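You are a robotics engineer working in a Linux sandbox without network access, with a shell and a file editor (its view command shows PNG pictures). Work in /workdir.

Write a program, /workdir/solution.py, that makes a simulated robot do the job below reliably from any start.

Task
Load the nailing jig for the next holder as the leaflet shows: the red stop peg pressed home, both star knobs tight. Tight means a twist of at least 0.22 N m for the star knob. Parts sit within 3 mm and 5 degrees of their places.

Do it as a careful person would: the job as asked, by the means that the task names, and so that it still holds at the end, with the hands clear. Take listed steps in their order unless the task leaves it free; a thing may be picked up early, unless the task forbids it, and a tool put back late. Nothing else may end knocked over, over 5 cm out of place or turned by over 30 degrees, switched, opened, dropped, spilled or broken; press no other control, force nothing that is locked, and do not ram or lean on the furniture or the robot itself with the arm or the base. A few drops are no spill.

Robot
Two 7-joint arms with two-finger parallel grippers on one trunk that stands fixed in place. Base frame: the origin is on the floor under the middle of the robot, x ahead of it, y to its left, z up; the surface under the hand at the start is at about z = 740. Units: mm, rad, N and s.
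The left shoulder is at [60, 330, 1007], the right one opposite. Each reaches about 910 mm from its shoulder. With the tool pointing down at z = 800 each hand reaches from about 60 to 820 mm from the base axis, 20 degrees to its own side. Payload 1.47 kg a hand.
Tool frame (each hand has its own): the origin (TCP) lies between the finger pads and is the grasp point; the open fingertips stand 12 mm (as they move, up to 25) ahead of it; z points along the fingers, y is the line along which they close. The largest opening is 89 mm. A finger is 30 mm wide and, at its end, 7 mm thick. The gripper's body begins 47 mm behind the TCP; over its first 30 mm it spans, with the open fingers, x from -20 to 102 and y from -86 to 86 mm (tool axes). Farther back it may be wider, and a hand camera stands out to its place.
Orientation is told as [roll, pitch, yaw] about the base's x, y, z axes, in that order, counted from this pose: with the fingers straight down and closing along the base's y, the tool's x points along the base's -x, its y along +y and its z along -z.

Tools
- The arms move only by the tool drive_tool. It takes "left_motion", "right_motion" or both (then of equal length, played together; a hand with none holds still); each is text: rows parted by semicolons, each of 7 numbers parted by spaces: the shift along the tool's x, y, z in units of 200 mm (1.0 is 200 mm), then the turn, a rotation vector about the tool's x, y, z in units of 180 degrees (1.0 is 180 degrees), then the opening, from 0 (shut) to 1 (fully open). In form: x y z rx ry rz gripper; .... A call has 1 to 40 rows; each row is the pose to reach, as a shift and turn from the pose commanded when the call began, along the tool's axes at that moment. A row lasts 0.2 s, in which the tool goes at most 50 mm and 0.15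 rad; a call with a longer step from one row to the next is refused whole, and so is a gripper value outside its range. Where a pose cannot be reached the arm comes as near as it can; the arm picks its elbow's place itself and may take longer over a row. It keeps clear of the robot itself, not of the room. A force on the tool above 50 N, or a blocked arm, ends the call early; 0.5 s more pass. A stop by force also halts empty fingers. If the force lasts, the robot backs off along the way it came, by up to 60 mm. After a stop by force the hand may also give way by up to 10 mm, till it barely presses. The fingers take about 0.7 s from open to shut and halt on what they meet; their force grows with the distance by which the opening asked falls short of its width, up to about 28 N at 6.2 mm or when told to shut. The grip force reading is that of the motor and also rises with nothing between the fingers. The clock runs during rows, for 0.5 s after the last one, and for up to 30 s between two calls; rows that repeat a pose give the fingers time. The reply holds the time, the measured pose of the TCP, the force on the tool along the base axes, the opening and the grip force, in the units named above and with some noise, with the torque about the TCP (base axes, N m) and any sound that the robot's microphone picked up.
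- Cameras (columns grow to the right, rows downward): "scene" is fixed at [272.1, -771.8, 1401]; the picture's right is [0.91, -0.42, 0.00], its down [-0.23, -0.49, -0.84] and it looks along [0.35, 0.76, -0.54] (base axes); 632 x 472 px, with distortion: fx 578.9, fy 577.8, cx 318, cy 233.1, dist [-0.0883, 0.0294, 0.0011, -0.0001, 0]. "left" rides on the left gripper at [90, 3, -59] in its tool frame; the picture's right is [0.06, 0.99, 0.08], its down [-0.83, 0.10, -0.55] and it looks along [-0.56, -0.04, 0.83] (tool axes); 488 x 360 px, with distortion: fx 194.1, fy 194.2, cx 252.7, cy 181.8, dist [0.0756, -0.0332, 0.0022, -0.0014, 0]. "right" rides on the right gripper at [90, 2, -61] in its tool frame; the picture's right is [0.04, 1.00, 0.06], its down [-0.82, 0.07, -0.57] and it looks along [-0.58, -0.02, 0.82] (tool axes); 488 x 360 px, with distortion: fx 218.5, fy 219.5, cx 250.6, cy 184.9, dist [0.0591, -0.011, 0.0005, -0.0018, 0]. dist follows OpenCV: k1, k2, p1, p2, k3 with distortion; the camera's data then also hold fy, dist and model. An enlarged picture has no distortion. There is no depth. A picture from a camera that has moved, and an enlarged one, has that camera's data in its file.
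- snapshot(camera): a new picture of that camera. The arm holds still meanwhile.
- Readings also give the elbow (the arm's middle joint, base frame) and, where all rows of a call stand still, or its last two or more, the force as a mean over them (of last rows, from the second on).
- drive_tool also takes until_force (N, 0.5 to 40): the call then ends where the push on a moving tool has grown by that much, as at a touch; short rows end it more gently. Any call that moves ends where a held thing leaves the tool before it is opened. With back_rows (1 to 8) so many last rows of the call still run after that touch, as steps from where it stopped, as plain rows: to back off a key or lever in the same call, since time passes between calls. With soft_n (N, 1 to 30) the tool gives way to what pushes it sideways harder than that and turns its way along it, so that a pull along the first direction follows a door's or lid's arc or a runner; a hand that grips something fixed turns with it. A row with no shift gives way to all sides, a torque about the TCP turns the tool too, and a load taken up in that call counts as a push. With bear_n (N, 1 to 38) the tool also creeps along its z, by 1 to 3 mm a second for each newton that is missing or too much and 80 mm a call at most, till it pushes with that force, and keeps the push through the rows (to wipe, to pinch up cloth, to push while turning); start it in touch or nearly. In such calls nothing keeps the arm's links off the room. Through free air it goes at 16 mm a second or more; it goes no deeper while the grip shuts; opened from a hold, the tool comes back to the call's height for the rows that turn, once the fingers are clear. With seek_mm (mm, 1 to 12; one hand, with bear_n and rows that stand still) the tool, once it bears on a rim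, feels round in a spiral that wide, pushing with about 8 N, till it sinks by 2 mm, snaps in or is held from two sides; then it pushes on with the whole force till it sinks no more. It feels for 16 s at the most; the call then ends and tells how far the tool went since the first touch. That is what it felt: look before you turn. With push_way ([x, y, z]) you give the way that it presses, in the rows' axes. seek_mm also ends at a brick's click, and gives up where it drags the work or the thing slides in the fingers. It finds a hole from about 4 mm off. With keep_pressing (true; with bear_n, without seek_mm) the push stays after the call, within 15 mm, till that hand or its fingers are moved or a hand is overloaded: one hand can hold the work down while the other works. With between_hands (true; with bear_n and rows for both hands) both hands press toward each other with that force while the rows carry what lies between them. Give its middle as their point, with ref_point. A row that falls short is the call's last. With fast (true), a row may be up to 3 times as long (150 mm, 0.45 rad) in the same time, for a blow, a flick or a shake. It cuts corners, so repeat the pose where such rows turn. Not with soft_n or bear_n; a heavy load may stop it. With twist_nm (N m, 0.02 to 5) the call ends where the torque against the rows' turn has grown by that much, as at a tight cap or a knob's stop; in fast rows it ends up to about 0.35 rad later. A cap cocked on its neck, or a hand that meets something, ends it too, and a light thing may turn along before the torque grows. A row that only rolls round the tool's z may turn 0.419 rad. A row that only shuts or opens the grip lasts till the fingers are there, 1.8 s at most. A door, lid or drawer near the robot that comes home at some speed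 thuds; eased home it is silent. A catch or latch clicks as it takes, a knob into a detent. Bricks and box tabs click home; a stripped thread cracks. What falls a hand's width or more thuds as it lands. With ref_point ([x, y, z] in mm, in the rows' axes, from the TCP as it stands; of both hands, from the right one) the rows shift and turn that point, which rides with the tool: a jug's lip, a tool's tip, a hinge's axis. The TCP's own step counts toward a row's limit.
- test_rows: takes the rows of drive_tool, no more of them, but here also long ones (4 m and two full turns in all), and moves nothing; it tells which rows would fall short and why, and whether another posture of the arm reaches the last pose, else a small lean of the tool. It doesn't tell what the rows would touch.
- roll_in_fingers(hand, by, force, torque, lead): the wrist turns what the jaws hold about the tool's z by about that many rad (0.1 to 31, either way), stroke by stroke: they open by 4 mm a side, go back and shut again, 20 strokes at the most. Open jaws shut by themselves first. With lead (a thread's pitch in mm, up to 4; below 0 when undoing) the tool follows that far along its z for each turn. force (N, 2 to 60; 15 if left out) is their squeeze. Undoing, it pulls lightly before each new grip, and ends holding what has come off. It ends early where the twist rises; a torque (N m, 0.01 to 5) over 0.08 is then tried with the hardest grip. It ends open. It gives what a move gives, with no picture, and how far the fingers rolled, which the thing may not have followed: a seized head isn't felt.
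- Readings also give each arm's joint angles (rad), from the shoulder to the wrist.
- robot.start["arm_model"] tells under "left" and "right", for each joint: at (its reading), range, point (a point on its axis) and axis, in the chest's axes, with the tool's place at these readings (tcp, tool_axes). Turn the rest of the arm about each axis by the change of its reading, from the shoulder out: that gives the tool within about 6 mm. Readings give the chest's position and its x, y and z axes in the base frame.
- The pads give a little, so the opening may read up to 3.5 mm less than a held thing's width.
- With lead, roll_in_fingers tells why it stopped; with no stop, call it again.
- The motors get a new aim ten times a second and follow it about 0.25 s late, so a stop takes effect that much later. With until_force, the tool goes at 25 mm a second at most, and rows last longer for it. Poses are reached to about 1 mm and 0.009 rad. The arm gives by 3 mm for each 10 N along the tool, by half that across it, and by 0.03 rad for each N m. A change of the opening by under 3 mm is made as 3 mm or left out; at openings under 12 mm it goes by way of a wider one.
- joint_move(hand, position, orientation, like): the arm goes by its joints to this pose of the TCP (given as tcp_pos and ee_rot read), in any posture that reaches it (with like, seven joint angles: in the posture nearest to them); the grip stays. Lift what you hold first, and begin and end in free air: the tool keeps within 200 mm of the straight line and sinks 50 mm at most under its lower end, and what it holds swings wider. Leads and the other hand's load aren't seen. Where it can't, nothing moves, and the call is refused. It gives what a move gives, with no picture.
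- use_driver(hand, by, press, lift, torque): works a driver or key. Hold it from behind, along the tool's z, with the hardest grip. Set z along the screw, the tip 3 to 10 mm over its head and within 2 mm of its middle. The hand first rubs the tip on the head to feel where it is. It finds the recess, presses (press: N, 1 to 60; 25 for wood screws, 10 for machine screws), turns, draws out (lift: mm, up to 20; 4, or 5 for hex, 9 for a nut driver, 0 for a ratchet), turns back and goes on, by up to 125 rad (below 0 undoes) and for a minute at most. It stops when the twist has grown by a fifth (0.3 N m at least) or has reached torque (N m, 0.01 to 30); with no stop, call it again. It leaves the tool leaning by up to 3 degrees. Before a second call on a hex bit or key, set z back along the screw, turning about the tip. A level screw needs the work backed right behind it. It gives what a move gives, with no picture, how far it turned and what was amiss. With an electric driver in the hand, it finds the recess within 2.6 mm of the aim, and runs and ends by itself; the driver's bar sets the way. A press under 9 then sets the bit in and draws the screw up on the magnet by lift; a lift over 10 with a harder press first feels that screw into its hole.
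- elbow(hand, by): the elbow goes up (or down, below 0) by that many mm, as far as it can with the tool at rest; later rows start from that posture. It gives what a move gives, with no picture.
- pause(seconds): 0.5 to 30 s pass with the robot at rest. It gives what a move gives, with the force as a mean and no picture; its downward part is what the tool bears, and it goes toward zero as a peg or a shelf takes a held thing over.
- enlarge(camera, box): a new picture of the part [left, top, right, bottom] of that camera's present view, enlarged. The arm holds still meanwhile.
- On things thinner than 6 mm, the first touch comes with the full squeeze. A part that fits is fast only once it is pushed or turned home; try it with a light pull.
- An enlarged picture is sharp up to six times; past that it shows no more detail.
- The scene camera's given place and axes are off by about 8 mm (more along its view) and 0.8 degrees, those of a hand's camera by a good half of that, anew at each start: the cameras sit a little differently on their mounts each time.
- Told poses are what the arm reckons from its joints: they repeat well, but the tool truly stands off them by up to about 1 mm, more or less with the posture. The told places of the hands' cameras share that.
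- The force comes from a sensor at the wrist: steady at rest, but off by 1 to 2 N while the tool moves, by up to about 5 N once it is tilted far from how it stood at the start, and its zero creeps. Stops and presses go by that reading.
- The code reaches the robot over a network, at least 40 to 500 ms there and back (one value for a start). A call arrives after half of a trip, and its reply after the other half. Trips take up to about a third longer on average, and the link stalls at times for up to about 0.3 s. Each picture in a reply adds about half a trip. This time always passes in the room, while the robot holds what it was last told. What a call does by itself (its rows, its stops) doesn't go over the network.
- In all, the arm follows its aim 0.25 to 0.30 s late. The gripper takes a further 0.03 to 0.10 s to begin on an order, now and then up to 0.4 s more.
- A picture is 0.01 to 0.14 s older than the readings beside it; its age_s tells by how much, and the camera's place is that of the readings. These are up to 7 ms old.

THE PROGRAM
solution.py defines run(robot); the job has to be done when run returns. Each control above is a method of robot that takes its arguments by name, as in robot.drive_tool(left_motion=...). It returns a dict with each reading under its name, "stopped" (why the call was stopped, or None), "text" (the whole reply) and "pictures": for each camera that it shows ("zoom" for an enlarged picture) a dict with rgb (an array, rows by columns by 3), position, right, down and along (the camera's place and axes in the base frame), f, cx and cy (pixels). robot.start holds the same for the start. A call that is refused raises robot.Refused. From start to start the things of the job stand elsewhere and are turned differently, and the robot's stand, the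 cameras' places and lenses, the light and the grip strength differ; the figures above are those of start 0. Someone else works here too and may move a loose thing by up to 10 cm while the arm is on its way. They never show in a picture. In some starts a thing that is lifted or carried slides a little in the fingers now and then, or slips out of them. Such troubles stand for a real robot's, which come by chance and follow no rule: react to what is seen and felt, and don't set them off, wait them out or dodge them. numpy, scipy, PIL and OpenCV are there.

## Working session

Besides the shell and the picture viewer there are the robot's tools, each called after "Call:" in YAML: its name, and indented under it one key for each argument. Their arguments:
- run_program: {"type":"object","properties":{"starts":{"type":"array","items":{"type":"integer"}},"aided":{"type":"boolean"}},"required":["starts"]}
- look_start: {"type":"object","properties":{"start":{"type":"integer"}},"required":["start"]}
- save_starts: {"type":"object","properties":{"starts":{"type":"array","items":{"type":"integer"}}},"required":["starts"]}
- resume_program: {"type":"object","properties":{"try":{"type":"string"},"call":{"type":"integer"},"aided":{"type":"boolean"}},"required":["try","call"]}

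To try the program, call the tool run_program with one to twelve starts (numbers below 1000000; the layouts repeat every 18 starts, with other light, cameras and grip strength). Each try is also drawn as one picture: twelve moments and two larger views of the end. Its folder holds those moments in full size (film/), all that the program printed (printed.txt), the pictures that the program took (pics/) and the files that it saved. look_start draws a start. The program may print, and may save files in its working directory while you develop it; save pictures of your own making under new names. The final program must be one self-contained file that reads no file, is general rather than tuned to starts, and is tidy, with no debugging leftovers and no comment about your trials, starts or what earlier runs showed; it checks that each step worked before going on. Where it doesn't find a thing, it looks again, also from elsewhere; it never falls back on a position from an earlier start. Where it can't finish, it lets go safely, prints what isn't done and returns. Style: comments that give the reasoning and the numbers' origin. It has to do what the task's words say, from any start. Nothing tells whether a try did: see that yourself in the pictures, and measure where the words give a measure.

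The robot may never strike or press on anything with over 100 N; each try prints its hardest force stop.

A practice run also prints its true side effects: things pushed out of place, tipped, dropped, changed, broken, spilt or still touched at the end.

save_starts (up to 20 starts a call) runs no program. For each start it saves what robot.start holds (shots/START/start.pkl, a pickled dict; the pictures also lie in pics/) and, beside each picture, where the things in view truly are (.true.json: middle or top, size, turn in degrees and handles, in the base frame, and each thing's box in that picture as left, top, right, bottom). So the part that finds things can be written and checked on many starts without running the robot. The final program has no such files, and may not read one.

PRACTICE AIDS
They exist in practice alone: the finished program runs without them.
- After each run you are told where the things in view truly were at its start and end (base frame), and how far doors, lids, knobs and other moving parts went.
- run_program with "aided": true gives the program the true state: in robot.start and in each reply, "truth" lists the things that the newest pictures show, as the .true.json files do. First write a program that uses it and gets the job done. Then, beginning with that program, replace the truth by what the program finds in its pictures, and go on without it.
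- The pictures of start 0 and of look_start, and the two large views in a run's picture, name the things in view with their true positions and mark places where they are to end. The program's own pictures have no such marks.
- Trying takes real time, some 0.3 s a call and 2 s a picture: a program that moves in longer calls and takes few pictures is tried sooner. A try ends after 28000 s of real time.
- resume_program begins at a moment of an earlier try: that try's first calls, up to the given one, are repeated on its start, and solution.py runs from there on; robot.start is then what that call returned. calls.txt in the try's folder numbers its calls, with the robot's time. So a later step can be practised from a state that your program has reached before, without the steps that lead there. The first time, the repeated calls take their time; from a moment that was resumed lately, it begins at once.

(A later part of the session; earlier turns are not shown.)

```bash
cd /workdir/dev; ls; wc -l src/*; cat mk.sh; cat lg.sh; cat ed.py; cat x_drop.py; cat dbg.py
```

```text
a.png
b.png
cal_test.py
calib.py
dbg.py
e.py
e1.py
e2.py
e3.py
e4.py
e5.py
ed.py
geo.py
ident.py
idfing.py
idfing2.py
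idjig.py
idjig2.py
idparts.py
idslat.py
jig0.pkl
jig1.pkl
jig2.pkl
kin.py
lg.sh
lib0.py
mk.sh
mont.py
off.py
plan_test.py
rp.py
sheet.py
sheet0.png
sheet1.png
sheet2.png
src
src_v1
src_v2
src_v3
st.py
t.py
util.py
x_drop.py
x_torque.py
  200 src/p1_geo.py
  169 src/p2_shapes.py
  390 src/p3_vision.py
  193 src/p4_arm.py
  242 src/p5_plan.py
  258 src/p6_bench.py
  406 src/p7_job.py
 1858 total
#!/bin/bash
# mk.sh [python dict for the dev wrapper | final]
cd /workdir/dev
if [ "$1" = final ]; then cat src/p*.py > ../solution.py
else (cat src/p*.py; echo; echo "CFG = dict($1)"; cat dbg.py) > ../solution.py; fi
python -m py_compile ../solution.py && wc -l ../solution.py
#!/bin/bash
# lg.sh run from to : compact log between call numbers
awk -v a=$2 -v b=$3 '{ if (match($0,/#[0-9]+/)) n=substr($0,RSTART+1,RLENGTH-1)+0; if (n>=a && n<=b && $0 !~ /SUMMARY/) print }' /workdir/runs/$1*/log.txt | grep -v "^  fit.*${4:-.}" | sed -E 's/drive<//; s/<(load|attempt|<lambda>|_dattempt)//g; s/ov\/[^ ]*//; s/ +/ /g; s/\[ /[/g; s/ \]/]/g; s/\{.until_force.: ([0-9.]+)\}/uf\1/; s/stopped in row ([0-9]+) \((left|right) hand\):/r\1/; s/ M \[[^]]*\]//; s/ gf [0-9.-]+//' | cut -c1-${W:-210}
def sub(f,a,b,n=1):
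    f='/workdir/dev/'+({'1':'src/p1_geo.py','2':'src/p2_shapes.py','3':'src/p3_vision.py','4':'src/p4_arm.py','5':'src/p5_plan.py','6':'src/p6_bench.py','7':'src/p7_job.py'}.get(str(f),f))
    s=open(f).read(); assert s.count(a)>=1,(f,a); assert n==0 or s.count(a)==1,('many',f,a); open(f,'w').write(s.replace(a,b))
_pick = Job.pick; _done = set()
def _dpick(self, way, body):
    arm = _pick(self, way, body)
    key = DBG['step']
    if key not in _done and key in CFG.get('drop', range(20)):
        _done.add(key)
        if CFG.get('H'): arm.go(raised(arm.aim, CFG['H']))
        load, arm.load = arm.load, None
        arm.open_to(arm.opening + 4); arm.load = load
        DBG['ev'].append('DROP %s' % body.kind)
        arm.open_to(0)
    return arm
Job.pick = _dpick


# ================= development only =================
import pickle, time, os, sys, traceback, json
from PIL import Image
np.set_printoptions(precision=2, suppress=True, linewidth=200)
DBG = dict(n=0, k=0, rgbs=[], truth=None, last=None, ev=[])
_print = print
_LOG = open('log.txt', 'w')
def print(*a, **k):
    k['file'] = _LOG; _print(*a, **k); _LOG.flush()
    who = sys._getframe(1).f_code.co_name
    if who in ('attempt', 'run', 'give_up') and not str(a[0]).startswith('=='): DBG['ev'].append('#%d %s' % (DBG['n'], ' '.join(map(str, a))[:110]))
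_call = Arm.call
def _dcall(self, name, **kw):
    DBG['n'] += 1
    try: r = _call(self, name, **kw)
    except Exception as e:
        if isinstance(e, Trouble): DBG['ev'].append('#%d SLIP at %s' % (DBG['n'], self.tool[:3, 3].round()))
        print('   #%d RAISED' % DBG['n'], name, kw.get('position'), self.tool[:3, 3], e); raise
    if r.get('truth'): DBG['truth'] = r['truth']
    if name not in ('enlarge', 'snapshot'):
        ex = [l for l in r['text'].split('\n') if not l.startswith(('left_', 'right_', 'chest', 'time', 'left joints', 'right joints', 'truth'))]
        f = sys._getframe(1); who = []
        while f and len(who) < 4:
            who.append(f.f_code.co_name); f = f.f_back
        T = self.tool
        if 'left the tool' in r['text']: DBG['ev'].append('#%d SLIP at %s' % (DBG['n'], T[:3, 3].round()))
        print('   #%d t%.0f %s %s' % (DBG['n'], r['time'], self.side[0], '<'.join(who)), T[:3, 3].round(1), 'yaw %.1f tilt %.1f' % (yaw_of(T @ DOWN), tilt_of(T)), 'F', self.read('ft_force'), 'M', self.read('moment'), 'op', self.opening, 'gf', float(self.read('gripper_force')),
              {k: v for k, v in kw.items() if not k.endswith('motion') and k not in ('hand', 'position', 'orientation', 'like')} or '', ' | '.join(ex).replace('the force on the tool changed by as much as was asked; the commanded pose now lies on the row\'s line, as far along as the tool got', 'TOUCH'))
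    return r
Arm.call = _dcall
def _kind(b):
    return next((k for k, s in SHAPES.items() if s is b.shape), 'fingers')
def _draw(views, bodies, others, tag):
    ims = []
    for v in views[:4]:
        im = np.ascontiguousarray((255 * (v.rgb / 255) ** .8).astype(np.uint8))
        for b in bodies:
            for p in v.visible(b, [*bodies, *others], 2.5)[2]:
                cv2.circle(im, (int(p[0] * 16), int(p[1] * 16)), 7, (0, 255, 255), -1, cv2.LINE_AA, 4)
        ims.append(im[::-1, ::-1])
    DBG['k'] += 1
    os.makedirs('ov', exist_ok=True)
    name = 'ov/%03d_%s.jpg' % (DBG['n'], tag)
    Image.fromarray(np.concatenate(ims, 1)).save(name, quality=88)
    return name
def _world(b):
    return (b.arm.tool @ b.pose) if b.arm else b.pose
_choose = choose
def choose(views, body, poses, uncertain, others=(), *a, **k):
    p0 = body.pose
    who = sys._getframe(1).f_code.co_name
    if who == 'gauge': who = sys._getframe(2).f_code.co_name
    if who not in ('find_resting', 'find_racked', 'calibrate', 'scour') and CFG.get('dump', 1):
        os.makedirs('dump', exist_ok=True); DBG['rgbs'] = [id(v.rgb) for v in views]
        _P(open('dump/%03d_%s_%s.pkl' % (DBG['n'], who, _kind(body)), 'wb')).dump(dict(views=views, body=body, poses=poses, uncertain=uncertain, others=list(others), a=a, k=k))
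    s = _choose(views, body, poses, uncertain, others, *a, **k)
    if who not in ('find_resting', '<listcomp>') and not (who in ('find_racked', 'scour') and s < .3):
        d = six_of(inv(p0) @ body.pose); W = _world(body)
        print('  see #%d %s %s %.2f' % (DBG['n'], who, _kind(body), s), 'at', W[:3, 3].round(1), 'yaw %.1f' % yaw_of(W), 'moved', d[:3], np.degrees(d[3:]), _draw(views, [body], others, '%s_%s_%d' % (who, _kind(body), DBG['k'])))
        DBG.setdefault('log', []).append((DBG['n'], who, _kind(body), s))
    return s
_fit = fit
def fit(views, free, others=(), *a, **k):
    p0 = {b: b.pose for b in free}
    r = _fit(views, free, others, *a, **k)
    who = sys._getframe(1).f_code.co_name
    if who != 'choose':
        for b in free:
            d = six_of(inv(p0[b]) @ b.pose); W = _world(b)
            print('  fit #%d %s %s %.2f' % (DBG['n'], who, _kind(b), support(views[:3], b, [*free, *others])), 'at', W[:3, 3].round(1), 'yaw %.2f s %.4f' % (yaw_of(W), b.scale), 'moved', d[:3], np.degrees(d[3:]))
        if who != 'gauge': _draw(views, list(free), others, '%s_fit' % who)
    return r

class _P(pickle.Pickler):
    def persistent_id(self, o):
        if isinstance(o, Shape):
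            for k, s in SHAPES.items():
                if s is o: return 'S:' + k
        if o is DBG['robot']: return 'robot'
        if isinstance(o, type) and o.__name__ in ('Job', 'Arm', 'Body', 'Shape', 'Part', 'View', 'Bench', 'Grip', 'Way'): return 'C:' + o.__name__
        if isinstance(o, np.ndarray) and o.ndim == 3 and o.shape[0] >= 360 and o.shape[2] == 3:
            if o.dtype != np.uint8: return 'none'
            return ('png', cv2.imencode('.jpg', o, [cv2.IMWRITE_JPEG_QUALITY, 99, cv2.IMWRITE_JPEG_SAMPLING_FACTOR, cv2.IMWRITE_JPEG_SAMPLING_FACTOR_444])[1].tobytes()) if id(o) in DBG['rgbs'] else ('zeros', o.shape)
class _U(pickle.Unpickler):
    def persistent_load(self, p):
        if p == 'none': return None
        if isinstance(p, tuple): return np.zeros(p[1], np.uint8) if p[0] == 'zeros' else cv2.imdecode(np.frombuffer(p[1], np.uint8), 1)
        return DBG['robot'] if p == 'robot' else SHAPES[p[2:]] if p[0] == 'S' else globals()[p[2:]]
_attempt = Job.attempt
class _Stop(Exception): pass
_NAMES = ['find the jig', 'seat the core', 'seat the far side slat', 'seat the near side slat', 'seat the face slat', 'seat the stop peg', 'press the stop peg home', 'seat the nail guide', 'seat the left knob', 'tighten the left knob', 'seat the right knob', 'tighten the right knob', 'try the left knob again', 'try the right knob again']
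def _dattempt(self, name, step):
    if name in _NAMES:
        k = _NAMES.index(name)
        print('== step', k, name, 'call #%d' % DBG['n'], 'cpu %.0f' % time.process_time())
        DBG['rgbs'] = []
        try: _P(open('ck%d_%d.pkl' % (k, DBG['n']), 'wb')).dump((k, DBG['n'], self))
        except Exception as e: print('no checkpoint', e)
        if k >= CFG.get('until', 99): raise _Stop
        DBG['step'] = k
    return _attempt(self, name, step)
Job.attempt = _dattempt
_examine = Job.examine
def _dexamine(self, arm, part):
    r = _examine(self, arm, part)
    print('  EXAMINE #%d' % DBG['n'], part.name, r and (r[0], '%.1f' % r[1]))
    DBG.setdefault('ex', []).append('%s %.2f/' % (part.name[:6], DBG['log'][-1][3]) + ('%.1f/%.1f' % (np.linalg.norm(r[0]), r[1]) if r else 'NONE'))
    return r
Job.examine = _dexamine
def _logway(name):
    f = getattr(Ways, name)
    def g(self, *a):
        t = time.process_time(); r = f(self, *a); w = r if name == 'placing' else r[1]
        if sys._getframe(1).f_code.co_name in ('fetch', 'load', 'clear_jig') or name in ('straight', 'roundabout'):
            print('  WAY', name, w and (w.arm.side, 'cost %.1f' % w.grip.cost, 'w %.1f op %.1f' % (w.grip.width, w.opening), 'tips', apply(w.grip.tool, [0, 0, tip_ahead(w.grip.width)]).round(1), 'tilt %.0f yaw %.0f' % (tilt_of(w.pose @ w.grip.tool), yaw_of(w.pose @ w.grip.tool @ DOWN))), 'cpu %.1f' % (time.process_time() - t))
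        return r
    setattr(Ways, name, g)
for _n in ('straight', 'roundabout', 'placing', 'passing'): _logway(_n)
_relief = relief
def relief(views, heights):
    os.makedirs('dump', exist_ok=True); DBG['rgbs'] = [id(v.rgb) for v in views]
    L = sys._getframe(1).f_locals
    _P(open('dump/%03d_relief_%s.pkl' % (DBG['n'], L['kind']), 'wb')).dump(dict(views=views, heights=heights, job=L['self'], kind=L['kind']))
    return _relief(views, heights)
exec(CFG.get('extra', ''))
def run(robot):
    DBG['robot'] = robot
    if CFG.get('resume'):
        first, DBG['n'], job = _U(open(CFG['resume'], 'rb')).load()
        job.left.readings.update(robot.start)
    else:
        job = Job(robot)
    DBG['job'] = job
    try: (globals().get('_instead') or Job.run)(job)
    except _Stop: pass
    except Exception:
        DBG['ev'].append('CRASH ' + traceback.format_exc()[-200:]); print('==', traceback.format_exc())
    try: _P(open('ckE_%d.pkl' % DBG['n'], 'wb')).dump((99, DBG['n'], job))
    except Exception as e: print('no checkpoint', e)
    _print('steps', 14 - len(list(job.steps())), 'calls', DBG['n'], 'cpu %.0f' % time.process_time(), '|', ' | '.join(DBG['ev']))
    print('== SUMMARY steps', 14 - len(list(job.steps())), ' | '.join(DBG['ev']), '||', '; '.join(DBG.get('ex', [])))
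```

```bash
cd /workdir/dev; cat src/p7_job.py
```

```text
# --------------------------------------------------------------------------
# The job
# --------------------------------------------------------------------------
class Job(Bench):
    def __init__(self, robot):
        super().__init__(robot)
        self.begun = False
        self.fastened = []                 # names of parts, once for each time that they proved fast
        self.homes = {}                    # kind: the pose from which one was last taken
        self.shaken = False                # something has fallen or jammed since the jig was examined
        self.chance = np.random.default_rng(0)

    def seat(self, part):
        return self.jig.pose @ scaled(part.seat, self.scale)

    def ways(self, part, body=None):
        return Ways(self.arms, part, self.jig, self.room(body), self.table,
                    lambda: self.chance.random() * self.failures)

    def waiting(self, kind):
        return [part for part in PARTS if part.kind == kind and part.name not in self.seated]

    def begin(self):
        """Find all things first: each one is also in the way of the hands."""
        views = self.calibrate(self.left) + self.calibrate(self.right)
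        fit(views, {self.jig: spread(3, [0.1, 0.1, 1])}, reaches=(4, 2.5, 1.5, 1, 0.8),
            calibrate=True, spacing=2.5)
        for kind in ("core", "guide", "knob", "side", "peg"):
            self.stock(kind, len(self.waiting(kind)), thorough=False)
        self.find_resting(self.left, "block", 1)
        self.begun = True

    def forget(self, body, stray=False):
        """A body is not where it was thought to be."""
        body.stray = body.stray or stray
        self.loose = [other for other in self.loose if other is not body]
        self.seated = {name: other for name, other in self.seated.items() if other is not body}
        self.fastened = [name for name in self.fastened if name in self.seated]
        self.missed[body.kind] = body

    # ---- taking ----
    def take(self, way, body):
        """Look once more from just behind the grip, go in by touch and shut the fingers."""
        arm, grip = way.arm, way.grip
        if not arm.go(back(body.pose @ grip.tool, 35), until_force=5):
            raise Trouble("the hand met something")
        if self.sight(arm, body) < SEEN or tilt_of(body.pose @ grip.tool) > tilt_of(arm.tool) + 15:
            raise Trouble("it is no longer where it was")
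        arm.go(back(body.pose @ grip.tool, 30), 10, until_force=5)
        arm.feel(body.pose @ grip.tool, 5, 2.5)
        if (inv(body.pose @ grip.tool) @ arm.tool)[2, 3] < -3:
            raise Trouble("the fingers met something")
        arm.open_to(0)
        # The pads give: the opening may read 3.5 mm less than the width.
        if not max(grip.width - 4.5, 4) < arm.opening < grip.width + 3:
            arm.open_to(way.opening)
            raise Trouble("the fingers missed it")
        pose = inv(arm.tool) @ body.pose
        pose[1, 3] -= (pose @ grip.tool)[1, 3]         # the pads centre it
        arm.load, arm.grip = Body(body.shape, pose, self.scale, arm), grip

    def pick(self, way, body):
        arm = way.arm
        self.park(self.other(arm))
        self.travel(arm, back(body.pose @ way.grip.tool, 35))
        arm.open_to(way.opening)
        self.forget(body)                              # should this fail, it is looked for anew
        if self.size_up(way, body, -EX) < SEEN or tilt_of(body.pose @ way.grip.tool) > STEEPEST + 5:
            raise Trouble("it is no longer where it was")
        self.take(way, body)
        if not body.stray:
            self.homes[body.kind] = body.pose
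        if not arm.go(raised(arm.aim, 40), 15, until_force=35):
            self.release(arm, way.opening)
            raise Trouble("it is stuck")
        return arm

    def fetch(self, part):
        """Find a part of this kind and pick it up; gives the arm that holds it."""
        self.stock(part.kind, len(self.waiting(part.kind)))
        # One that has fallen goes first: it may lie on the other, or in the jig.
        bodies = [body for body in self.lying(part.kind) if body.stray] or self.lying(part.kind)
        if not bodies:
            raise Trouble("it is not to be found")
        choices = [(self.ways(part, body), body) for body in bodies]
        for plan in (Ways.straight, Ways.roundabout):
            options = [(*plan(ways, body.pose), body) for ways, body in choices]
            for _, way, body in sorted(options, key=FIRST):
                if way:
                    return self.pick(way, body)
        self.forget(bodies[0])
        raise Trouble("no hand can get at it")

    def slides(self, arm):
        """How the load may have slid and swung between the pads; held by tapered edges, also turned."""
        pads = shift(0, 0, tip_ahead(arm.opening) - 7)
        moves = [grid((12, 0, 10), 1.5) @ pads @ turn(EY, pitch) @ turn(EZ, roll) @ inv(pads)
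                 for pitch in range(-14, 15, 2) for roll in (range(-4, 5, 2) if arm.opening > 42 else [0])]
        return inv(arm.load.pose) @ np.concatenate(moves) @ arm.load.pose

    def hand_over(self, giver, way):
        taker, meeting = way.arm, way.pose @ giver.grip.tool
        self.visit(giver, meeting)
        giver.go(meeting)
        body = self.body(giver.load.kind, giver.tool @ giver.load.pose)
        taker.open_to(way.opening)
        taker.swing(back(way.pose @ way.grip.tool, 110))
        if self.size_up(way, body, 3 * giver.tool[:3, 2] - EX + EZ, self.slides(giver)) < SEEN:
            raise Trouble("the other hand does not see it")
        if differ(inv(giver.tool) @ body.pose, inv(giver.grip.tool), 9, 7):
            giver.load.pose = inv(giver.tool) @ body.pose
            giver.grip = giver.true_grip()
            raise Trouble("it has slid too far for the grip that the other hand meant to take")
        self.take(way, body)
        self.release(giver, giver.opening + 14)
        giver.go(back(giver.aim, 70), 20)
        return taker

    # ---- putting ----
    def measure(self, arm):
        """How the load sits in the fingers."""
        if self.gauge(arm, arm.load, self.slides(arm), gliding(arm.load, EY, 2, 2)) < SEEN:
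            raise Trouble("it is not in the fingers as it was")

    def lower(self, part, way, ways):
        """Bring the load over its seat and down until it touches; if that is too soon, up again
        and down a little to one side."""
        def goal():
            return self.jig.pose @ seat @ inv(arm.load.pose)
        arm, seat = way.arm, inv(self.jig.pose) @ way.pose
        self.visit(arm, way.pose @ way.grip.tool)
        self.measure(arm)
        over = arm.drawn_in(raised(goal(), ways.rise + 6), 40)
        if over is None or not ways.room.let_by(arm, way.pose @ inv(arm.load.pose), arm.opening + 4, (0.6, 2)):
            arm.grip = arm.true_grip()
            raise Trouble("it has slid too far to be seated in the way that was meant")
        if np.linalg.norm((arm.aim - goal())[:2, 3]) > 4:
            arm.go(over, 15, until_force=part.force)
        # The guide's holes have play enough for its edge to catch on a pin: it slants away from them.
        slant = shift(*-1.2 * self.jig.pose[:3, 1] * (part.kind == "guide"))
        for x, y in ((0, 0), (0, 0), (1.2, 0), (-1.2, 0), (0, 1.2), (0, -1.2)):
            arm.go(raised(goal(), part.hover), 10, until_force=part.force)
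            self.measure(arm)
            arm.go(shift(x, y, part.hover) @ goal(), 10, until_force=part.force)
            arm.feel(shift(x, y, -3) @ slant @ goal(), part.force)
            if (arm.tool - goal())[2, 3] < part.short and (part.kind != "knob" or self.engage(arm)):
                return
            arm.go(raised(arm.aim, 6), 10)
        self.shaken = True
        raise Trouble("it does not go into its seat")

    def release(self, arm, opening):
        body = self.body(arm.load.kind, arm.tool @ arm.load.pose)
        arm.load = None
        arm.open_to(opening)
        arm.go(back(arm.aim, 40), 10)
        return body

    def resting_places(self, arm, room):
        """Where such a part stood before; else clear spots of the table, with the hand above it."""
        load = arm.load
        if load.kind in self.homes:
            yield from self.homes.pop(load.kind) @ np.array(TURNS[load.kind])
        up = max(np.r_[np.eye(3), -np.eye(3)], key=lambda axis: -axis @ load.pose[2, :3])
        rest = inv(frame(np.roll(up, 1), np.cross(up, np.roll(up, 1)), up, [0, 0, 0]))
        points = load.shape.surface(4.0) * self.scale
        height = self.table - apply(rest, points)[:, 2].min()
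        for x, y, yaw in product(range(490, 700, 40), range(300, -300, -40), range(0, 360, 90)):
            pose = shift(x, y * arm.sign, height) @ turn(EZ, yaw) @ rest
            if room.miss(apply(raised(pose, 30), points), 30):
                yield pose

    def put_down(self, arm):
        """Set the load down by touch, outside the jig. It may settle, so it is then looked for anew."""
        ways, arm.grip = self.ways(self.waiting(arm.load.kind)[0]), arm.true_grip()
        places = (ways.access(arm, arm.grip, pose) for pose in self.resting_places(arm, ways.room))
        way = next(filter(None, places), None)
        if way is None:
            raise Trouble("there is no room to put it down")
        goal = way.pose @ arm.grip.tool
        self.visit(arm, goal)
        if arm.go(raised(goal, 40), until_force=4):
            arm.feel(raised(goal, -10), 4)
        self.forget(self.release(arm, way.opening), stray=True)

    def examine(self, arm, part):
        """Look at a part in the jig: its shift (mm) and turn (degrees) from its seat, or None."""
        body = self.seated[part.name]
        before = body.pose
        if self.gauge(arm, body, grid((6, 6, 6), 1.2), spread(2, 2), [self.seat(part)]) < SEEN:
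            body.pose = before
            return None
        off = inv(self.seat(part)) @ body.pose
        turned = min(np.linalg.norm(six_of(off @ alike)[3:]) for alike in TURNS[part.kind])
        return off[:3, 3], angle(off[:3, 2], EZ) if part.kind in ("peg", "knob") else np.degrees(turned)

    def confirm(self, arm, part):
        """A part that is not in its seat counts as loose again. The task allows 3 mm and 5 degrees;
        the pictures are good to about 0.7 mm and 0.5 degrees. A peg stands proud until it is pressed;
        a guide that is not flat would squeeze the face slat aside."""
        body, most = self.seated[part.name], 1.3 if part.kind == "guide" else 3.5
        for _ in range(2):
            found = self.examine(arm, part)
            if found and np.linalg.norm(found[0][:2 if part.kind == "peg" else 3]) < 2.3 and found[1] < most:
                return
            self.visit(arm, self.over_jig(arm))
        self.forget(body, stray=True)
        if found:
            self.loose.append(body)
        raise Trouble("the %s is not in its seat" % part.name)

    def over_jig(self, arm):
        return pointing_down(*self.jig.pose[:2, 3] - (20, 0), self.table + 200, 10 * arm.sign)

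    def review(self):
        """See that a mishap has not shifted the parts that no others hold down."""
        self.shaken = False
        self.visit(self.right, self.over_jig(self.right))
        for part in reversed(PARTS):
            if part.name in self.seated and part.kind not in ("peg", "knob"):
                self.confirm(self.right, part)
                if part.kind in ("face", "guide"):
                    break

    def clear_jig(self, but):
        """Take off the jig what has fallen on it and is not yet due."""
        for body in [body for body in self.loose if body.stray and body.kind != but]:
            if np.all(np.abs(apply(inv(self.jig.pose), body.surface(4.0))[:, :2]) < (100, 70), axis=1).any():
                way = self.ways(self.waiting(body.kind)[0], body).roundabout(body.pose)[1]
                if way:
                    self.put_down(self.pick(way, body))

    def load(self, part):
        arm = next((arm for arm in self.arms if arm.load), None)
        if arm and arm.load.kind != part.kind:
            arm = self.put_down(arm)
        if arm is None:
            if self.shaken:
                self.stock(part.kind, len(self.waiting(part.kind)))
                self.review()
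            self.clear_jig(part.kind)
            arm = self.fetch(part)
        ways = self.ways(part)
        way = ways.placing(arm, arm.grip)
        if way is None:
            way = ways.passing(arm, arm.grip)[1]
            if way is None:
                self.put_down(arm)
                raise Trouble("as it was held it could not be seated")
            arm = self.hand_over(arm, way)
            way = ways.placing(arm, arm.grip)
        self.lower(part, way, ways)
        self.seated[part.name] = self.release(arm, way.opening)
        if part.kind != "knob":                        # that one was tried with a pull
            self.confirm(arm, part)

    # ---- fastening ----
    def upright_over(self, body, place, width, yaws):
        """The easier arm, and its tool pose with the fingertips at this place on the body."""
        options = [(arm, back(place @ turn(EZ, yaw) @ DOWN, tip_ahead(width)))
                   for arm in self.arms for yaw in yaws]
        room = self.room(body)
        for arm, tool in sorted(options, key=lambda option: strain(*option)):
            if arm.posture(raised(tool, 40)) is not None and room.let_by(arm, tool, width + 14):
                return arm, tool
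        raise Trouble("no hand can get at it")

    def press(self, part):
        """Press the peg home with the shut fingers; gripped, it would slide up between them."""
        top = raised(self.seat(part), PEG_TOP * self.scale)
        arm, tool = self.upright_over(self.seated[part.name], top, 0, range(0, 360, 15))
        self.visit(arm, raised(tool, 35))
        arm.open_to(0)
        arm.go(raised(tool, 14), 10, until_force=3)
        touched = arm.feel(raised(tool, -5), 3)
        # The arm gives way under the push, sideways too, which would cock the peg in its hole.
        # So the push grows in steps, and each one yields to the side force of the last. Push fits
        # take up to 35 N; the robot stops at 50 N.
        rest, moved, snapped = arm.rest_force(), np.zeros(3), False
        for _ in range(25 if touched else 0):
            push = arm.read("ft_force") - rest
            if (push[2] > 40 and (snapped or np.linalg.norm(push[:2]) < 3)) or (arm.tool - tool)[2, 3] < -5:
                break
            step = np.r_[0.2 * push[:2], -np.clip(0.5 * (43 - push[2]), 0, 3.5)]
            reply = arm.drive([shift(*step) @ arm.aim] * 3)
            moved += step
            snapped = snapped or "snap" in reply["text"]
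            if reply["stopped"]:
                break
        arm.go(shift(*-moved) @ arm.aim, 8)
        arm.go(raised(tool, 40))
        arm.open_to(60)
        found = self.examine(arm, part)
        # Unpressed it stands 5 mm proud. Where the pictures don't show it, the sound has to do.
        if not (found[0][2] < 1.5 + snapped if found else snapped):
            self.confirm(arm, part)
            raise Trouble("it has not gone home")
        self.fastened.append(part.name)

    def engage(self, arm):
        """Start the knob on its stud under a light push, and try it with a light pull: the fingers
        must not open before the thread holds it."""
        start, knob = arm.aim, arm.aim @ arm.load.pose
        free = 165 + arm.sign * np.degrees(arm.read("joint angles")[6])      # what the wrist can still turn
        path = [knob @ turn(EZ, -yaw) @ inv(arm.load.pose) for yaw in np.arange(0, min(free, 300), 8)]
        arm.drive(path, bear_n=5)
        low = arm.tool
        arm.feel(raised(arm.aim, 9), 9, 1.0)
        if (arm.tool - low)[2, 3] < 3.5:
            arm.go(low, 5)
            return True
        arm.drive([raised(pose, 9) for pose in path[::-1] + [start]], until_force=9)
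        return False

    def tighten(self, part):
        """Turn a knob until the wrist feels the twist, and see that it is down on the guide."""
        knob, width = self.seated[part.name], 35.5 * self.scale
        place = shift(*self.seat(part)[:2, 3], knob.pose[2, 3] + 4) @ turn(EZ, yaw_of(knob.pose))
        arm, tool = self.upright_over(knob, place, width, range(0, 360, 60))
        self.visit(arm, raised(tool, 20))
        arm.open_to(width + 14)
        arm.go(raised(tool, 20), 10, until_force=4)
        arm.feel(tool, 4)
        arm.open_to(0)
        gripped, firm, rolled = abs(arm.opening - width) < 4, False, 0.0
        # It takes about six turns, of which one call makes three. The twist asked for is well over
        # the 0.22 N m of the task, as the wrist feels it only to some 0.05 N m.
        for _ in range(5 if gripped else 0):
            reply = arm.call("roll_in_fingers", hand=arm.side, by=25.0, torque=0.33, lead=1.5 * self.scale)
            arm.aim = arm.tool
            firm, rolled = "torque asked for" in reply["text"], rolled + reply["fingers rolled"]
            if firm:
                break
        arm.open_to(width + 14)
        arm.go(raised(arm.aim, 40), 10)
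        found = self.examine(arm, part)
        if not gripped and not found:
            self.forget(knob, stray=True)
        # Half a radian may be the fingers settling on the lobes. More than that may have drawn the
        # guide down from under the other knob, whose second try then counts no longer.
        if rolled > 0.6:
            self.fastened = list(dict.fromkeys(self.fastened))
        if not firm or (found and found[0][2] > 3):
            raise Trouble("it is not tight on the guide")
        self.fastened.append(part.name)

    # ---- the whole ----
    def steps(self):
        """What is still to do, in the leaflet's order: (name, action)."""
        if not self.begun:
            yield "find the jig", self.begin
        for part in PARTS:
            if part.name not in self.seated:
                yield "seat the " + part.name, partial(self.load, part)
            if part.kind == "peg" and part.name not in self.fastened:
                yield "press the stop peg home", partial(self.press, part)
            if part.kind == "knob" and part.name not in self.fastened:
                yield "tighten the " + part.name, partial(self.tighten, part)
        for part in PARTS:
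            if part.kind == "knob" and self.fastened.count(part.name) < 2:
                yield "try the %s again" % part.name, partial(self.tighten, part)

    def recover(self, let_go):
        """Note what has fallen, back empty hands off, and if asked put down what is held."""
        self.left.call("pause", seconds=1.5)           # emptied fingers shut, what fell comes to rest
        for arm in self.arms:
            arm.aim = arm.tool
            if arm.load and arm.opening < 3:
                self.forget(self.body(arm.load.kind, arm.tool @ arm.load.pose), stray=True)
                arm.load, self.shaken = None, True
            if not arm.load and self.headroom(arm, arm.tool) < 100:
                arm.go(back(arm.aim, 50), 15, until_force=10)
        for arm in self.arms:
            if arm.load and let_go:
                self.put_down(arm)

    def attempt(self, name, action):
        try:
            action()
            return True
        except (Trouble, self.left.robot.Refused) as trouble:
            print("Could not %s: %s." % (name, trouble))
            return False

    def run(self):
        """A step gets six tries in a row; a part that fails twice as it is held is taken anew."""
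        for _ in range(45):
            step = next(self.steps(), None)
            if step is None or self.failures == 6:
                break
            self.failures = 0 if self.attempt(*step) else self.failures + 1
            if self.failures:
                self.attempt("get clear", partial(self.recover, self.failures % 2 == 0))
        for arm in self.arms:
            if arm.load:
                self.attempt("let go", partial(self.put_down, arm))
        for arm in self.arms:
            self.attempt("take the %s hand away" % arm.side, partial(self.park, arm))
        undone = [name for name, _ in self.steps()]
        print("Not done: %s." % "; ".join(undone) if undone else "The jig is loaded.")


def run(robot):
    Job(robot).run()
```

```bash
cd /workdir/dev; cat src/p1_geo.py src/p2_shapes.py
```

```text
from collections import namedtuple
from functools import lru_cache, partial
from itertools import islice, product
from operator import itemgetter

import cv2
import numpy as np
from scipy.spatial import cKDTree
from scipy.spatial.transform import Rotation

# --------------------------------------------------------------------------
# Poses: 4 x 4 matrices, mm and degrees
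# --------------------------------------------------------------------------
EX, EY, EZ = np.eye(3)
FIRST = itemgetter(0)                      # options are tuples that begin with their cost or score


def shift(x=0.0, y=0.0, z=0.0):
    T = np.eye(4)
    T[:3, 3] = x, y, z
    return T


def turn(axis, degrees):
    T = np.eye(4)
    T[:3, :3] = cv2.Rodrigues(np.radians(degrees) * np.asarray(axis, float))[0]
    return T


def frame(x, y, z, origin):
    T = np.eye(4)
    T[:3] = np.array([x, y, z, origin]).T
    return T


def inv(T):
    return frame(*T[:3, :3], -T[:3, :3].T @ T[:3, 3])


def apply(T, points):
    return np.asarray(points, float) @ T[:3, :3].T + T[:3, 3]


def scaled(pose, scale):
    return frame(*pose[:3, :3].T, pose[:3, 3] * scale)


def raised(pose, height):
    return shift(0, 0, height) @ pose


def unit(v):
    return v / np.maximum(np.linalg.norm(v, axis=-1, keepdims=True), 1e-12)


def step_of(six):
    """The pose of a shift (mm) and a rotation vector (rad)."""
    return shift(*six[:3]) @ turn(six[3:6], np.degrees(1.0))


def six_of(T):
    return np.r_[T[:3, 3], Rotation.from_matrix(T[:3, :3]).as_rotvec()]


def spread(mm, degrees):
    """How uncertain a pose is, along and about its own axes."""
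    return np.r_[np.ones(3) * mm, np.radians(np.ones(3) * degrees)]


def differ(a, b, mm, degrees):
    return bool(np.any(np.abs(six_of(inv(a) @ b)) > spread(mm, degrees)))


def yaw_of(T):
    return np.degrees(np.arctan2(T[1, 0], T[0, 0]))


def wrap(degrees):
    return (degrees + 180.0) % 360.0 - 180.0


def angle(a, b):
    return np.degrees(np.arccos(np.clip(unit(a) @ unit(b), -1.0, 1.0)))


# --------------------------------------------------------------------------
# Shapes: the edges that a camera may see, and the faces that may hide them
# --------------------------------------------------------------------------
class Shape:
    def __init__(self):
        self.edges = []       # start, end and the normals of the two faces that meet there
        self.smooth = []      # the edges of a rounded surface show only as its outline
        self.faces = []       # triangles
        self.rivals = []      # moves after which it looks nearly the same, and misleads a fit
        self.cache = {}

    def loft(self, rings, place=np.eye(4), smooth=(), round_rings=(), caps=True):
        """A solid through rings of equally many points, each anticlockwise seen from the next.

        smooth is True or lists the corners that are rounded off; round_rings does so for rings.
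        """
        rings = apply(place, rings)
        count = rings.shape[1]
        after = np.roll(rings, -1, axis=1)
        sides = unit(np.cross(after[1:] - rings[:-1], rings[1:] - after[:-1]))
        ends = unit(np.cross(rings, after).sum(1))
        normals = np.concatenate([[np.tile(-ends[0], (count, 1))], sides,
                                  [np.tile(ends[-1], (count, 1))]])
        for k in range(len(rings)):
            self.edges += list(np.stack([rings[k], after[k], normals[k], normals[k + 1]], 1))
            self.smooth += [k in round_rings] * count
        for k in range(len(rings) - 1):
            self.edges += list(np.stack([rings[k], rings[k + 1], sides[k],
                                         np.roll(sides[k], 1, axis=0)], 1))
            self.smooth += [smooth is True or i in smooth for i in range(count)]
        # A third of a round thing's facets is enough to tell what it hides.
        rings = rings[:, ::3] if smooth is True else rings
        after = np.roll(rings, -1, axis=1)
        for k in range(len(rings) - 1):
            self.faces += list(np.stack([rings[k], after[k], after[k + 1]], 1))
            self.faces += list(np.stack([rings[k], after[k + 1], rings[k + 1]], 1))
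        if caps:
            for a, b in ((after[0], rings[0]), (rings[-1], after[-1])):
                self.faces += list(np.stack([np.tile(a.mean(0), (len(a), 1)), a, b], 1))
        return self

    def prism(self, outline, low, high, place=np.eye(4), **style):
        return self.loft([level(outline, low), level(outline, high)], place, **style)

    def lathe(self, profile, place=np.eye(4), **style):
        """A turned solid from (radius, height) pairs."""
        return self.loft([level(circle(r), z) for r, z in profile], place, smooth=True, **style)

    def mark(self, outline, place):
        """An outline on a flat face: the mouth of a hole, the head of a screw."""
        ring = apply(place, level(outline, 0.0))
        normal = np.tile(place[:3, 2], (len(ring), 1))
        self.edges += list(np.stack([ring, np.roll(ring, -1, axis=0), normal, normal], 1))
        self.smooth += [False] * len(ring)
        return self

    def samples(self, spacing):
        """Points along the edges, evenly spaced: (edge, point, direction)."""
        if spacing not in self.cache:
            edges = np.array(self.edges)
            span = edges[:, 1] - edges[:, 0]
            length = np.linalg.norm(span, axis=1)
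            ends = np.cumsum(length)
            at = np.arange(spacing / 2, ends[-1], spacing)
            index = np.searchsorted(ends, at)
            share = 1 - (ends[index] - at) / length[index]
            self.cache[spacing] = dict(
                index=index, share=share, point=edges[index, 0] + share[:, None] * span[index],
                along=unit(span[index]), normals=edges[index, 2:],
                smooth=np.array(self.smooth)[index])
        return self.cache[spacing]

    def surface(self, spacing):
        """Points about spacing apart, all over the faces and along the edges."""
        if ("surface", spacing) not in self.cache:
            origin, a, b = self.triangles().transpose(1, 0, 2)
            a, b = a - origin, b - origin
            areas = np.cumsum(np.linalg.norm(np.cross(a, b), axis=1)) / (2 * spacing ** 2)
            count = np.arange(int(areas[-1]))
            face = np.searchsorted(areas, count + 0.5)
            u, v = np.outer([0.754878, 0.569840], count) % 1     # the R2 sequence spreads evenly
            u, v = np.where(u + v > 1, [1 - u, 1 - v], [u, v])[..., None]
            edges = self.samples(spacing)
            self.cache["surface", spacing] = np.r_[origin[face] + u * a[face] + v * b[face],
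                                                   edges["point"][~edges["smooth"]]]
        return self.cache["surface", spacing]

    def corners(self):
        """Those of the box around the shape."""
        ends = np.array(self.edges)[:, 0]
        return np.stack(np.meshgrid(*np.c_[ends.min(0), ends.max(0)]), -1).reshape(-1, 3)

    def triangles(self):
        if "faces" not in self.cache:
            self.cache["faces"] = np.array(self.faces)
        return self.cache["faces"]


def level(outline, z):
    return np.c_[np.asarray(outline, float), np.full(len(outline), z)]


def circle(radius, count=36):
    a = np.arange(count) * 2 * np.pi / count
    return radius * np.c_[np.cos(a), np.sin(a)]


def oblong(x, y):
    return np.array([(-x, -y), (x, -y), (x, y), (-x, y)], float)


def mirrored(half):
    """The outline whose half at y < 0 is given, in the order of rising x."""
    half = np.asarray(half, float)
    return np.r_[half, half[::-1] * (1, -1)]


# --------------------------------------------------------------------------
# The things. Sizes are measured from enlarged pictures; all things share one scale, which is
# found anew on the jig. Tapered parts have x toward the narrow end, and z up.
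# --------------------------------------------------------------------------
UPRIGHT = frame(EX, EZ, -EY, [0, 0, 0])    # stands an outline up in the x-z plane
ACROSS = frame(EY, EZ, EX, [0, 0, 0])      # stands it up in the y-z plane
TAPER = 4.72                               # of the jig, core, face slat and guide, each side
PLATE_THICK = 18.3
STUD_X, STUD_TOP = 72.6, 96.2
PEG_HOLE = (0.0, -62.8)
SLAT_THICK = 7.55
SIDE_TOP = 73.35                           # the side slats' level edge, over the plate
SIDE_TAPER, SIDE_HALF, FACE_HALF = 3.6, 27.99, 41.89
CORE_BODY, CORE_TOP, CORE_HANDLE = 40.3, 59.0, 21.6
GUIDE_THICK, GUIDE_TOP, GUIDE_HANDLE = 6.0, 28.0, 18.0
KNOB_TOP = 17.1
PEG_TOP, PEG_HEAD, PEG_TIP = 84.1, 39.4, 13.0     # from its shoulder, which rests on the hole's rim
BLOCK_TOP = 21.8
SLOT_PITCH, SLOT_FLOOR = 45.47, 8.0


def side_frame(side):
    """Along the core's flank, on the far (+1) or the near (-1) side of the jig."""
    return shift(0, side * 33.75, 0) @ turn(EZ, -side * TAPER)


def jig_shape():
    """Origin: the middle of the plate's top; y runs toward the two pins."""
    shape = Shape().prism(oblong(125.87, 85.81), -PLATE_THICK, 0)
    for x, y in oblong(111.05, 70.71):
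        shape.mark(circle(3.09), shift(x, y, 0.3))
    shape.mark(circle(6.09), shift(*PEG_HOLE, 0))
    ramp = [(-75.73, 0), (78.23, 0), (78.23, 27.21), (-75.73, 7.82)]
    stop = [(-89.15, 0), (-75.67, 0), (-75.67, 17.94), (-78.02, 23.15), (-89.15, 23.15)]
    fence = np.array([(8.62, 0), (18.56, 0), (18.56, 38.34), (10.82, 38.34), (8.62, 34.2)])
    core_stop = np.array([(61.14, 0), (66.72, 0), (66.72, 9.07), (63.0, 9.07), (61.14, 5.87)])
    for s in (-1, 1):
        shape.prism(ramp, *sorted([0, -s * 8.75]), side_frame(s) @ UPRIGHT)
        shape.prism(stop, *sorted([s * 0.77, -s * 9.41]), side_frame(s) @ UPRIGHT)
        shape.prism((fence * (s, 1))[::s], -62.9, 62.16, side_frame(s) @ ACROSS)
        shape.prism((core_stop * (s, 1))[::s], -14.17, 14.17, UPRIGHT)
        shape.lathe([(3.85, 0), (3.85, STUD_TOP - 1.9), (3.02, STUD_TOP)], shift(s * STUD_X))
    for along in (-46.58, 44.5):
        shape.lathe([(3.98, 35.3), (3.98, 83.7), (1.5, 89.0)],
                    side_frame(1) @ shift(along, 12.94), round_rings=(0, 1))
    return shape


def tapered(length, width, degrees=TAPER):
    rise = np.tan(np.radians(degrees)) * length
    return mirrored([(-length, -width - rise), (length, -width + rise)])


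def add_handle(shape, length, width, low, high, radius):
    """A bar with rounded corners and top edges."""
    def ring(inset, z):
        arc = np.radians([0, 30, 60, 90])
        return level(np.concatenate([
            corner + (radius - inset) * np.c_[np.cos(arc + a), np.sin(arc + a)]
            for corner, a in zip(oblong(length - radius, width - radius),
                                 np.radians([180, 270, 0, 90]))]), z)
    rings = [ring(0, low)] + [ring(radius * i, high - radius * d) for i, d in
                              ((0, 1), (0.134, 0.5), (0.5, 0.134), (0.95, 0))]
    return shape.loft(rings, smooth=range(16), round_rings=(1, 2, 4))


def core_shape():
    rings = [level(tapered(60.52 - inset, 33.43 - inset), z)
             for inset, z in ((1.9, 0), (0, 3.5), (0, CORE_BODY - 4.1), (2.0, CORE_BODY))]
    return add_handle(Shape().loft(rings), 40.42, CORE_HANDLE / 2, CORE_BODY, CORE_TOP, 2.4)


def guide_shape():
    shape = Shape().prism(tapered(86.75, 41.5), 0, GUIDE_THICK)
    for s in (-1, 1):
        shape.mark(circle(4.62), shift(s * STUD_X, 0, GUIDE_THICK))
        for t in (-1, 1):
            shape.mark(circle(2.93), shift(s * 50.43, t * (37.59 - s * 4.15), GUIDE_THICK + 0.2))
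    return add_handle(shape, 24.0, GUIDE_HANDLE / 2, GUIDE_THICK, GUIDE_TOP, 3.0)


def slat_shape(length, width, degrees, ears, notch_x, notch_y):
    """A tapered board with a notch in each end; origin in its middle, z through its thickness."""
    (_, wide), (_, narrow) = tapered(length, width, degrees)[:2]
    outline = mirrored([(notch_x[0], -notch_y[0]), (-length, wide + ears[0]), (-length, wide),
                        (length, narrow), (length, narrow + ears[1]), (notch_x[1], -notch_y[1])])
    shape = Shape().prism(outline, -SLAT_THICK / 2, SLAT_THICK / 2)
    # Seen edge on, only the short edges tell where a slat ends: they count threefold.
    shape.edges += shape.edges[-len(outline):] * 2
    shape.smooth += [False] * len(outline) * 2
    return shape


def knob_shape():
    """Six lobes, one of them along x."""
    def star(inset, z):
        radius = 17.28 + 1.83 * np.cos(np.arange(72) * np.pi / 6) - inset
        return level(radius[:, None] * circle(1.0, 72), z)
    shape = Shape().loft([star(0, 6.9), star(0, KNOB_TOP - 1.2), star(0.88, KNOB_TOP)],
                         smooth=True, round_rings=(1,))
    top = shift(0, 0, KNOB_TOP)
    shape.rivals = [turn(EZ, yaw) @ side for side in (np.eye(4), top @ turn(EX, 180))
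                    for yaw in range(0, 60, 10)][1:]
    return shape.lathe([(9.0, 0), (9.0, 6.9)]).mark(circle(4.28), top).mark(circle(4.28), turn(EX, 180))


def peg_shape():
    profile = [(9.06, 0), (9.06, 42.7), (PEG_HEAD / 2, 58.75), (PEG_HEAD / 2, 80.9), (17.3, PEG_TOP)]
    return Shape().lathe(profile, round_rings=(2,)).lathe([(6.0, -PEG_TIP), (6.0, 0)])


def rack_shape():
    shape = Shape().prism(oblong(93.1, 65.69), 0, 23.6)
    for slot in (-1, 0, 1):
        shape.mark(oblong(83.04, 4.73), shift(0, slot * SLOT_PITCH, 23.6))
    return shape


def tip_ahead(opening):
    """How far the fingertips stand ahead of the TCP: each swings on a 55 mm link."""
    return 12.0 + np.sqrt(55.0 ** 2 - (opening / 2 - 8.935) ** 2) - 42.04


@lru_cache(maxsize=200)
def finger_shape(opening):
    """Pad, plate and rib of both fingers, in the tool frame."""
    def blade(width, end, radius):
        arc = np.radians([0, 30, 60, 90])
        corner = np.c_[width - radius * (1 - np.cos(arc)), end - radius * (1 - np.sin(arc))]
        return np.r_[[(-width, -44), (width, -44)], corner, corner[::-1] * (-1, 1)]
    shape = Shape()
    for half_turn in (0, 180):
        place = turn(EZ, half_turn) @ shift(0, -opening / 2, tip_ahead(opening)) @ UPRIGHT
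        for outline, inner, outer in ((blade(14.57, -1.09, 2.7), 0, 1.97),
                                      (blade(15.89, 0, 3.6), 1.97, 6.88),
                                      (blade(7.93, -8.4, 4.75), 6.88, 10.76)):
            shape.prism(outline, inner, outer, place, smooth=range(2, 10))
    return shape


@lru_cache(maxsize=200)
def hand_shape(opening):
    """Roughly the knuckles, the palm, the wrist and the box on its back."""
    root, half = tip_ahead(opening) - 38.0, opening / 2
    shape = Shape()
    for half_turn in (0, 180):
        knuckle = [(half, root), (half + 16, root), (half + 38, root - 24), (62, -80), (0, -80)]
        shape.prism(knuckle[::-1], -18, 18, turn(EZ, half_turn) @ ACROSS)
    shape.prism(oblong(20, 36), -76, -47).prism(oblong(40, 56), -250, -76)
    return shape.prism(oblong(11, 24), -140, -85, shift(-50))


def camera_shape(x, y, z):
    """The hand's camera with its lens at this place, and the bracket that runs to the wrist."""
    outline = [(x + 14, z + 11), (x - 15, z - 6), (40, -150), (40, -190), (x + 38, z - 25)]
    return Shape().prism(outline, -18, 18, shift(0, y, 0) @ UPRIGHT)


SHAPES = {
    "jig": jig_shape(), "core": core_shape(), "guide": guide_shape(), "knob": knob_shape(),
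    "peg": peg_shape(), "rack": rack_shape(),
    "leaflet": Shape().prism(oblong(210, 1), 0, 330),
    "block": Shape().prism(oblong(26.25, 26.25), 0, BLOCK_TOP),
    "side": slat_shape(76.69, SIDE_HALF, SIDE_TAPER, (3.5, 3.3), (-65.8, 65.8), (17.59, 10.29)),
    "face": slat_shape(79.65, FACE_HALF, TAPER, (5.5, 5.2), (-66.56, 65.91), (27.0, 16.2)),
}
KINDS = {shape: kind for kind, shape in SHAPES.items()}
```

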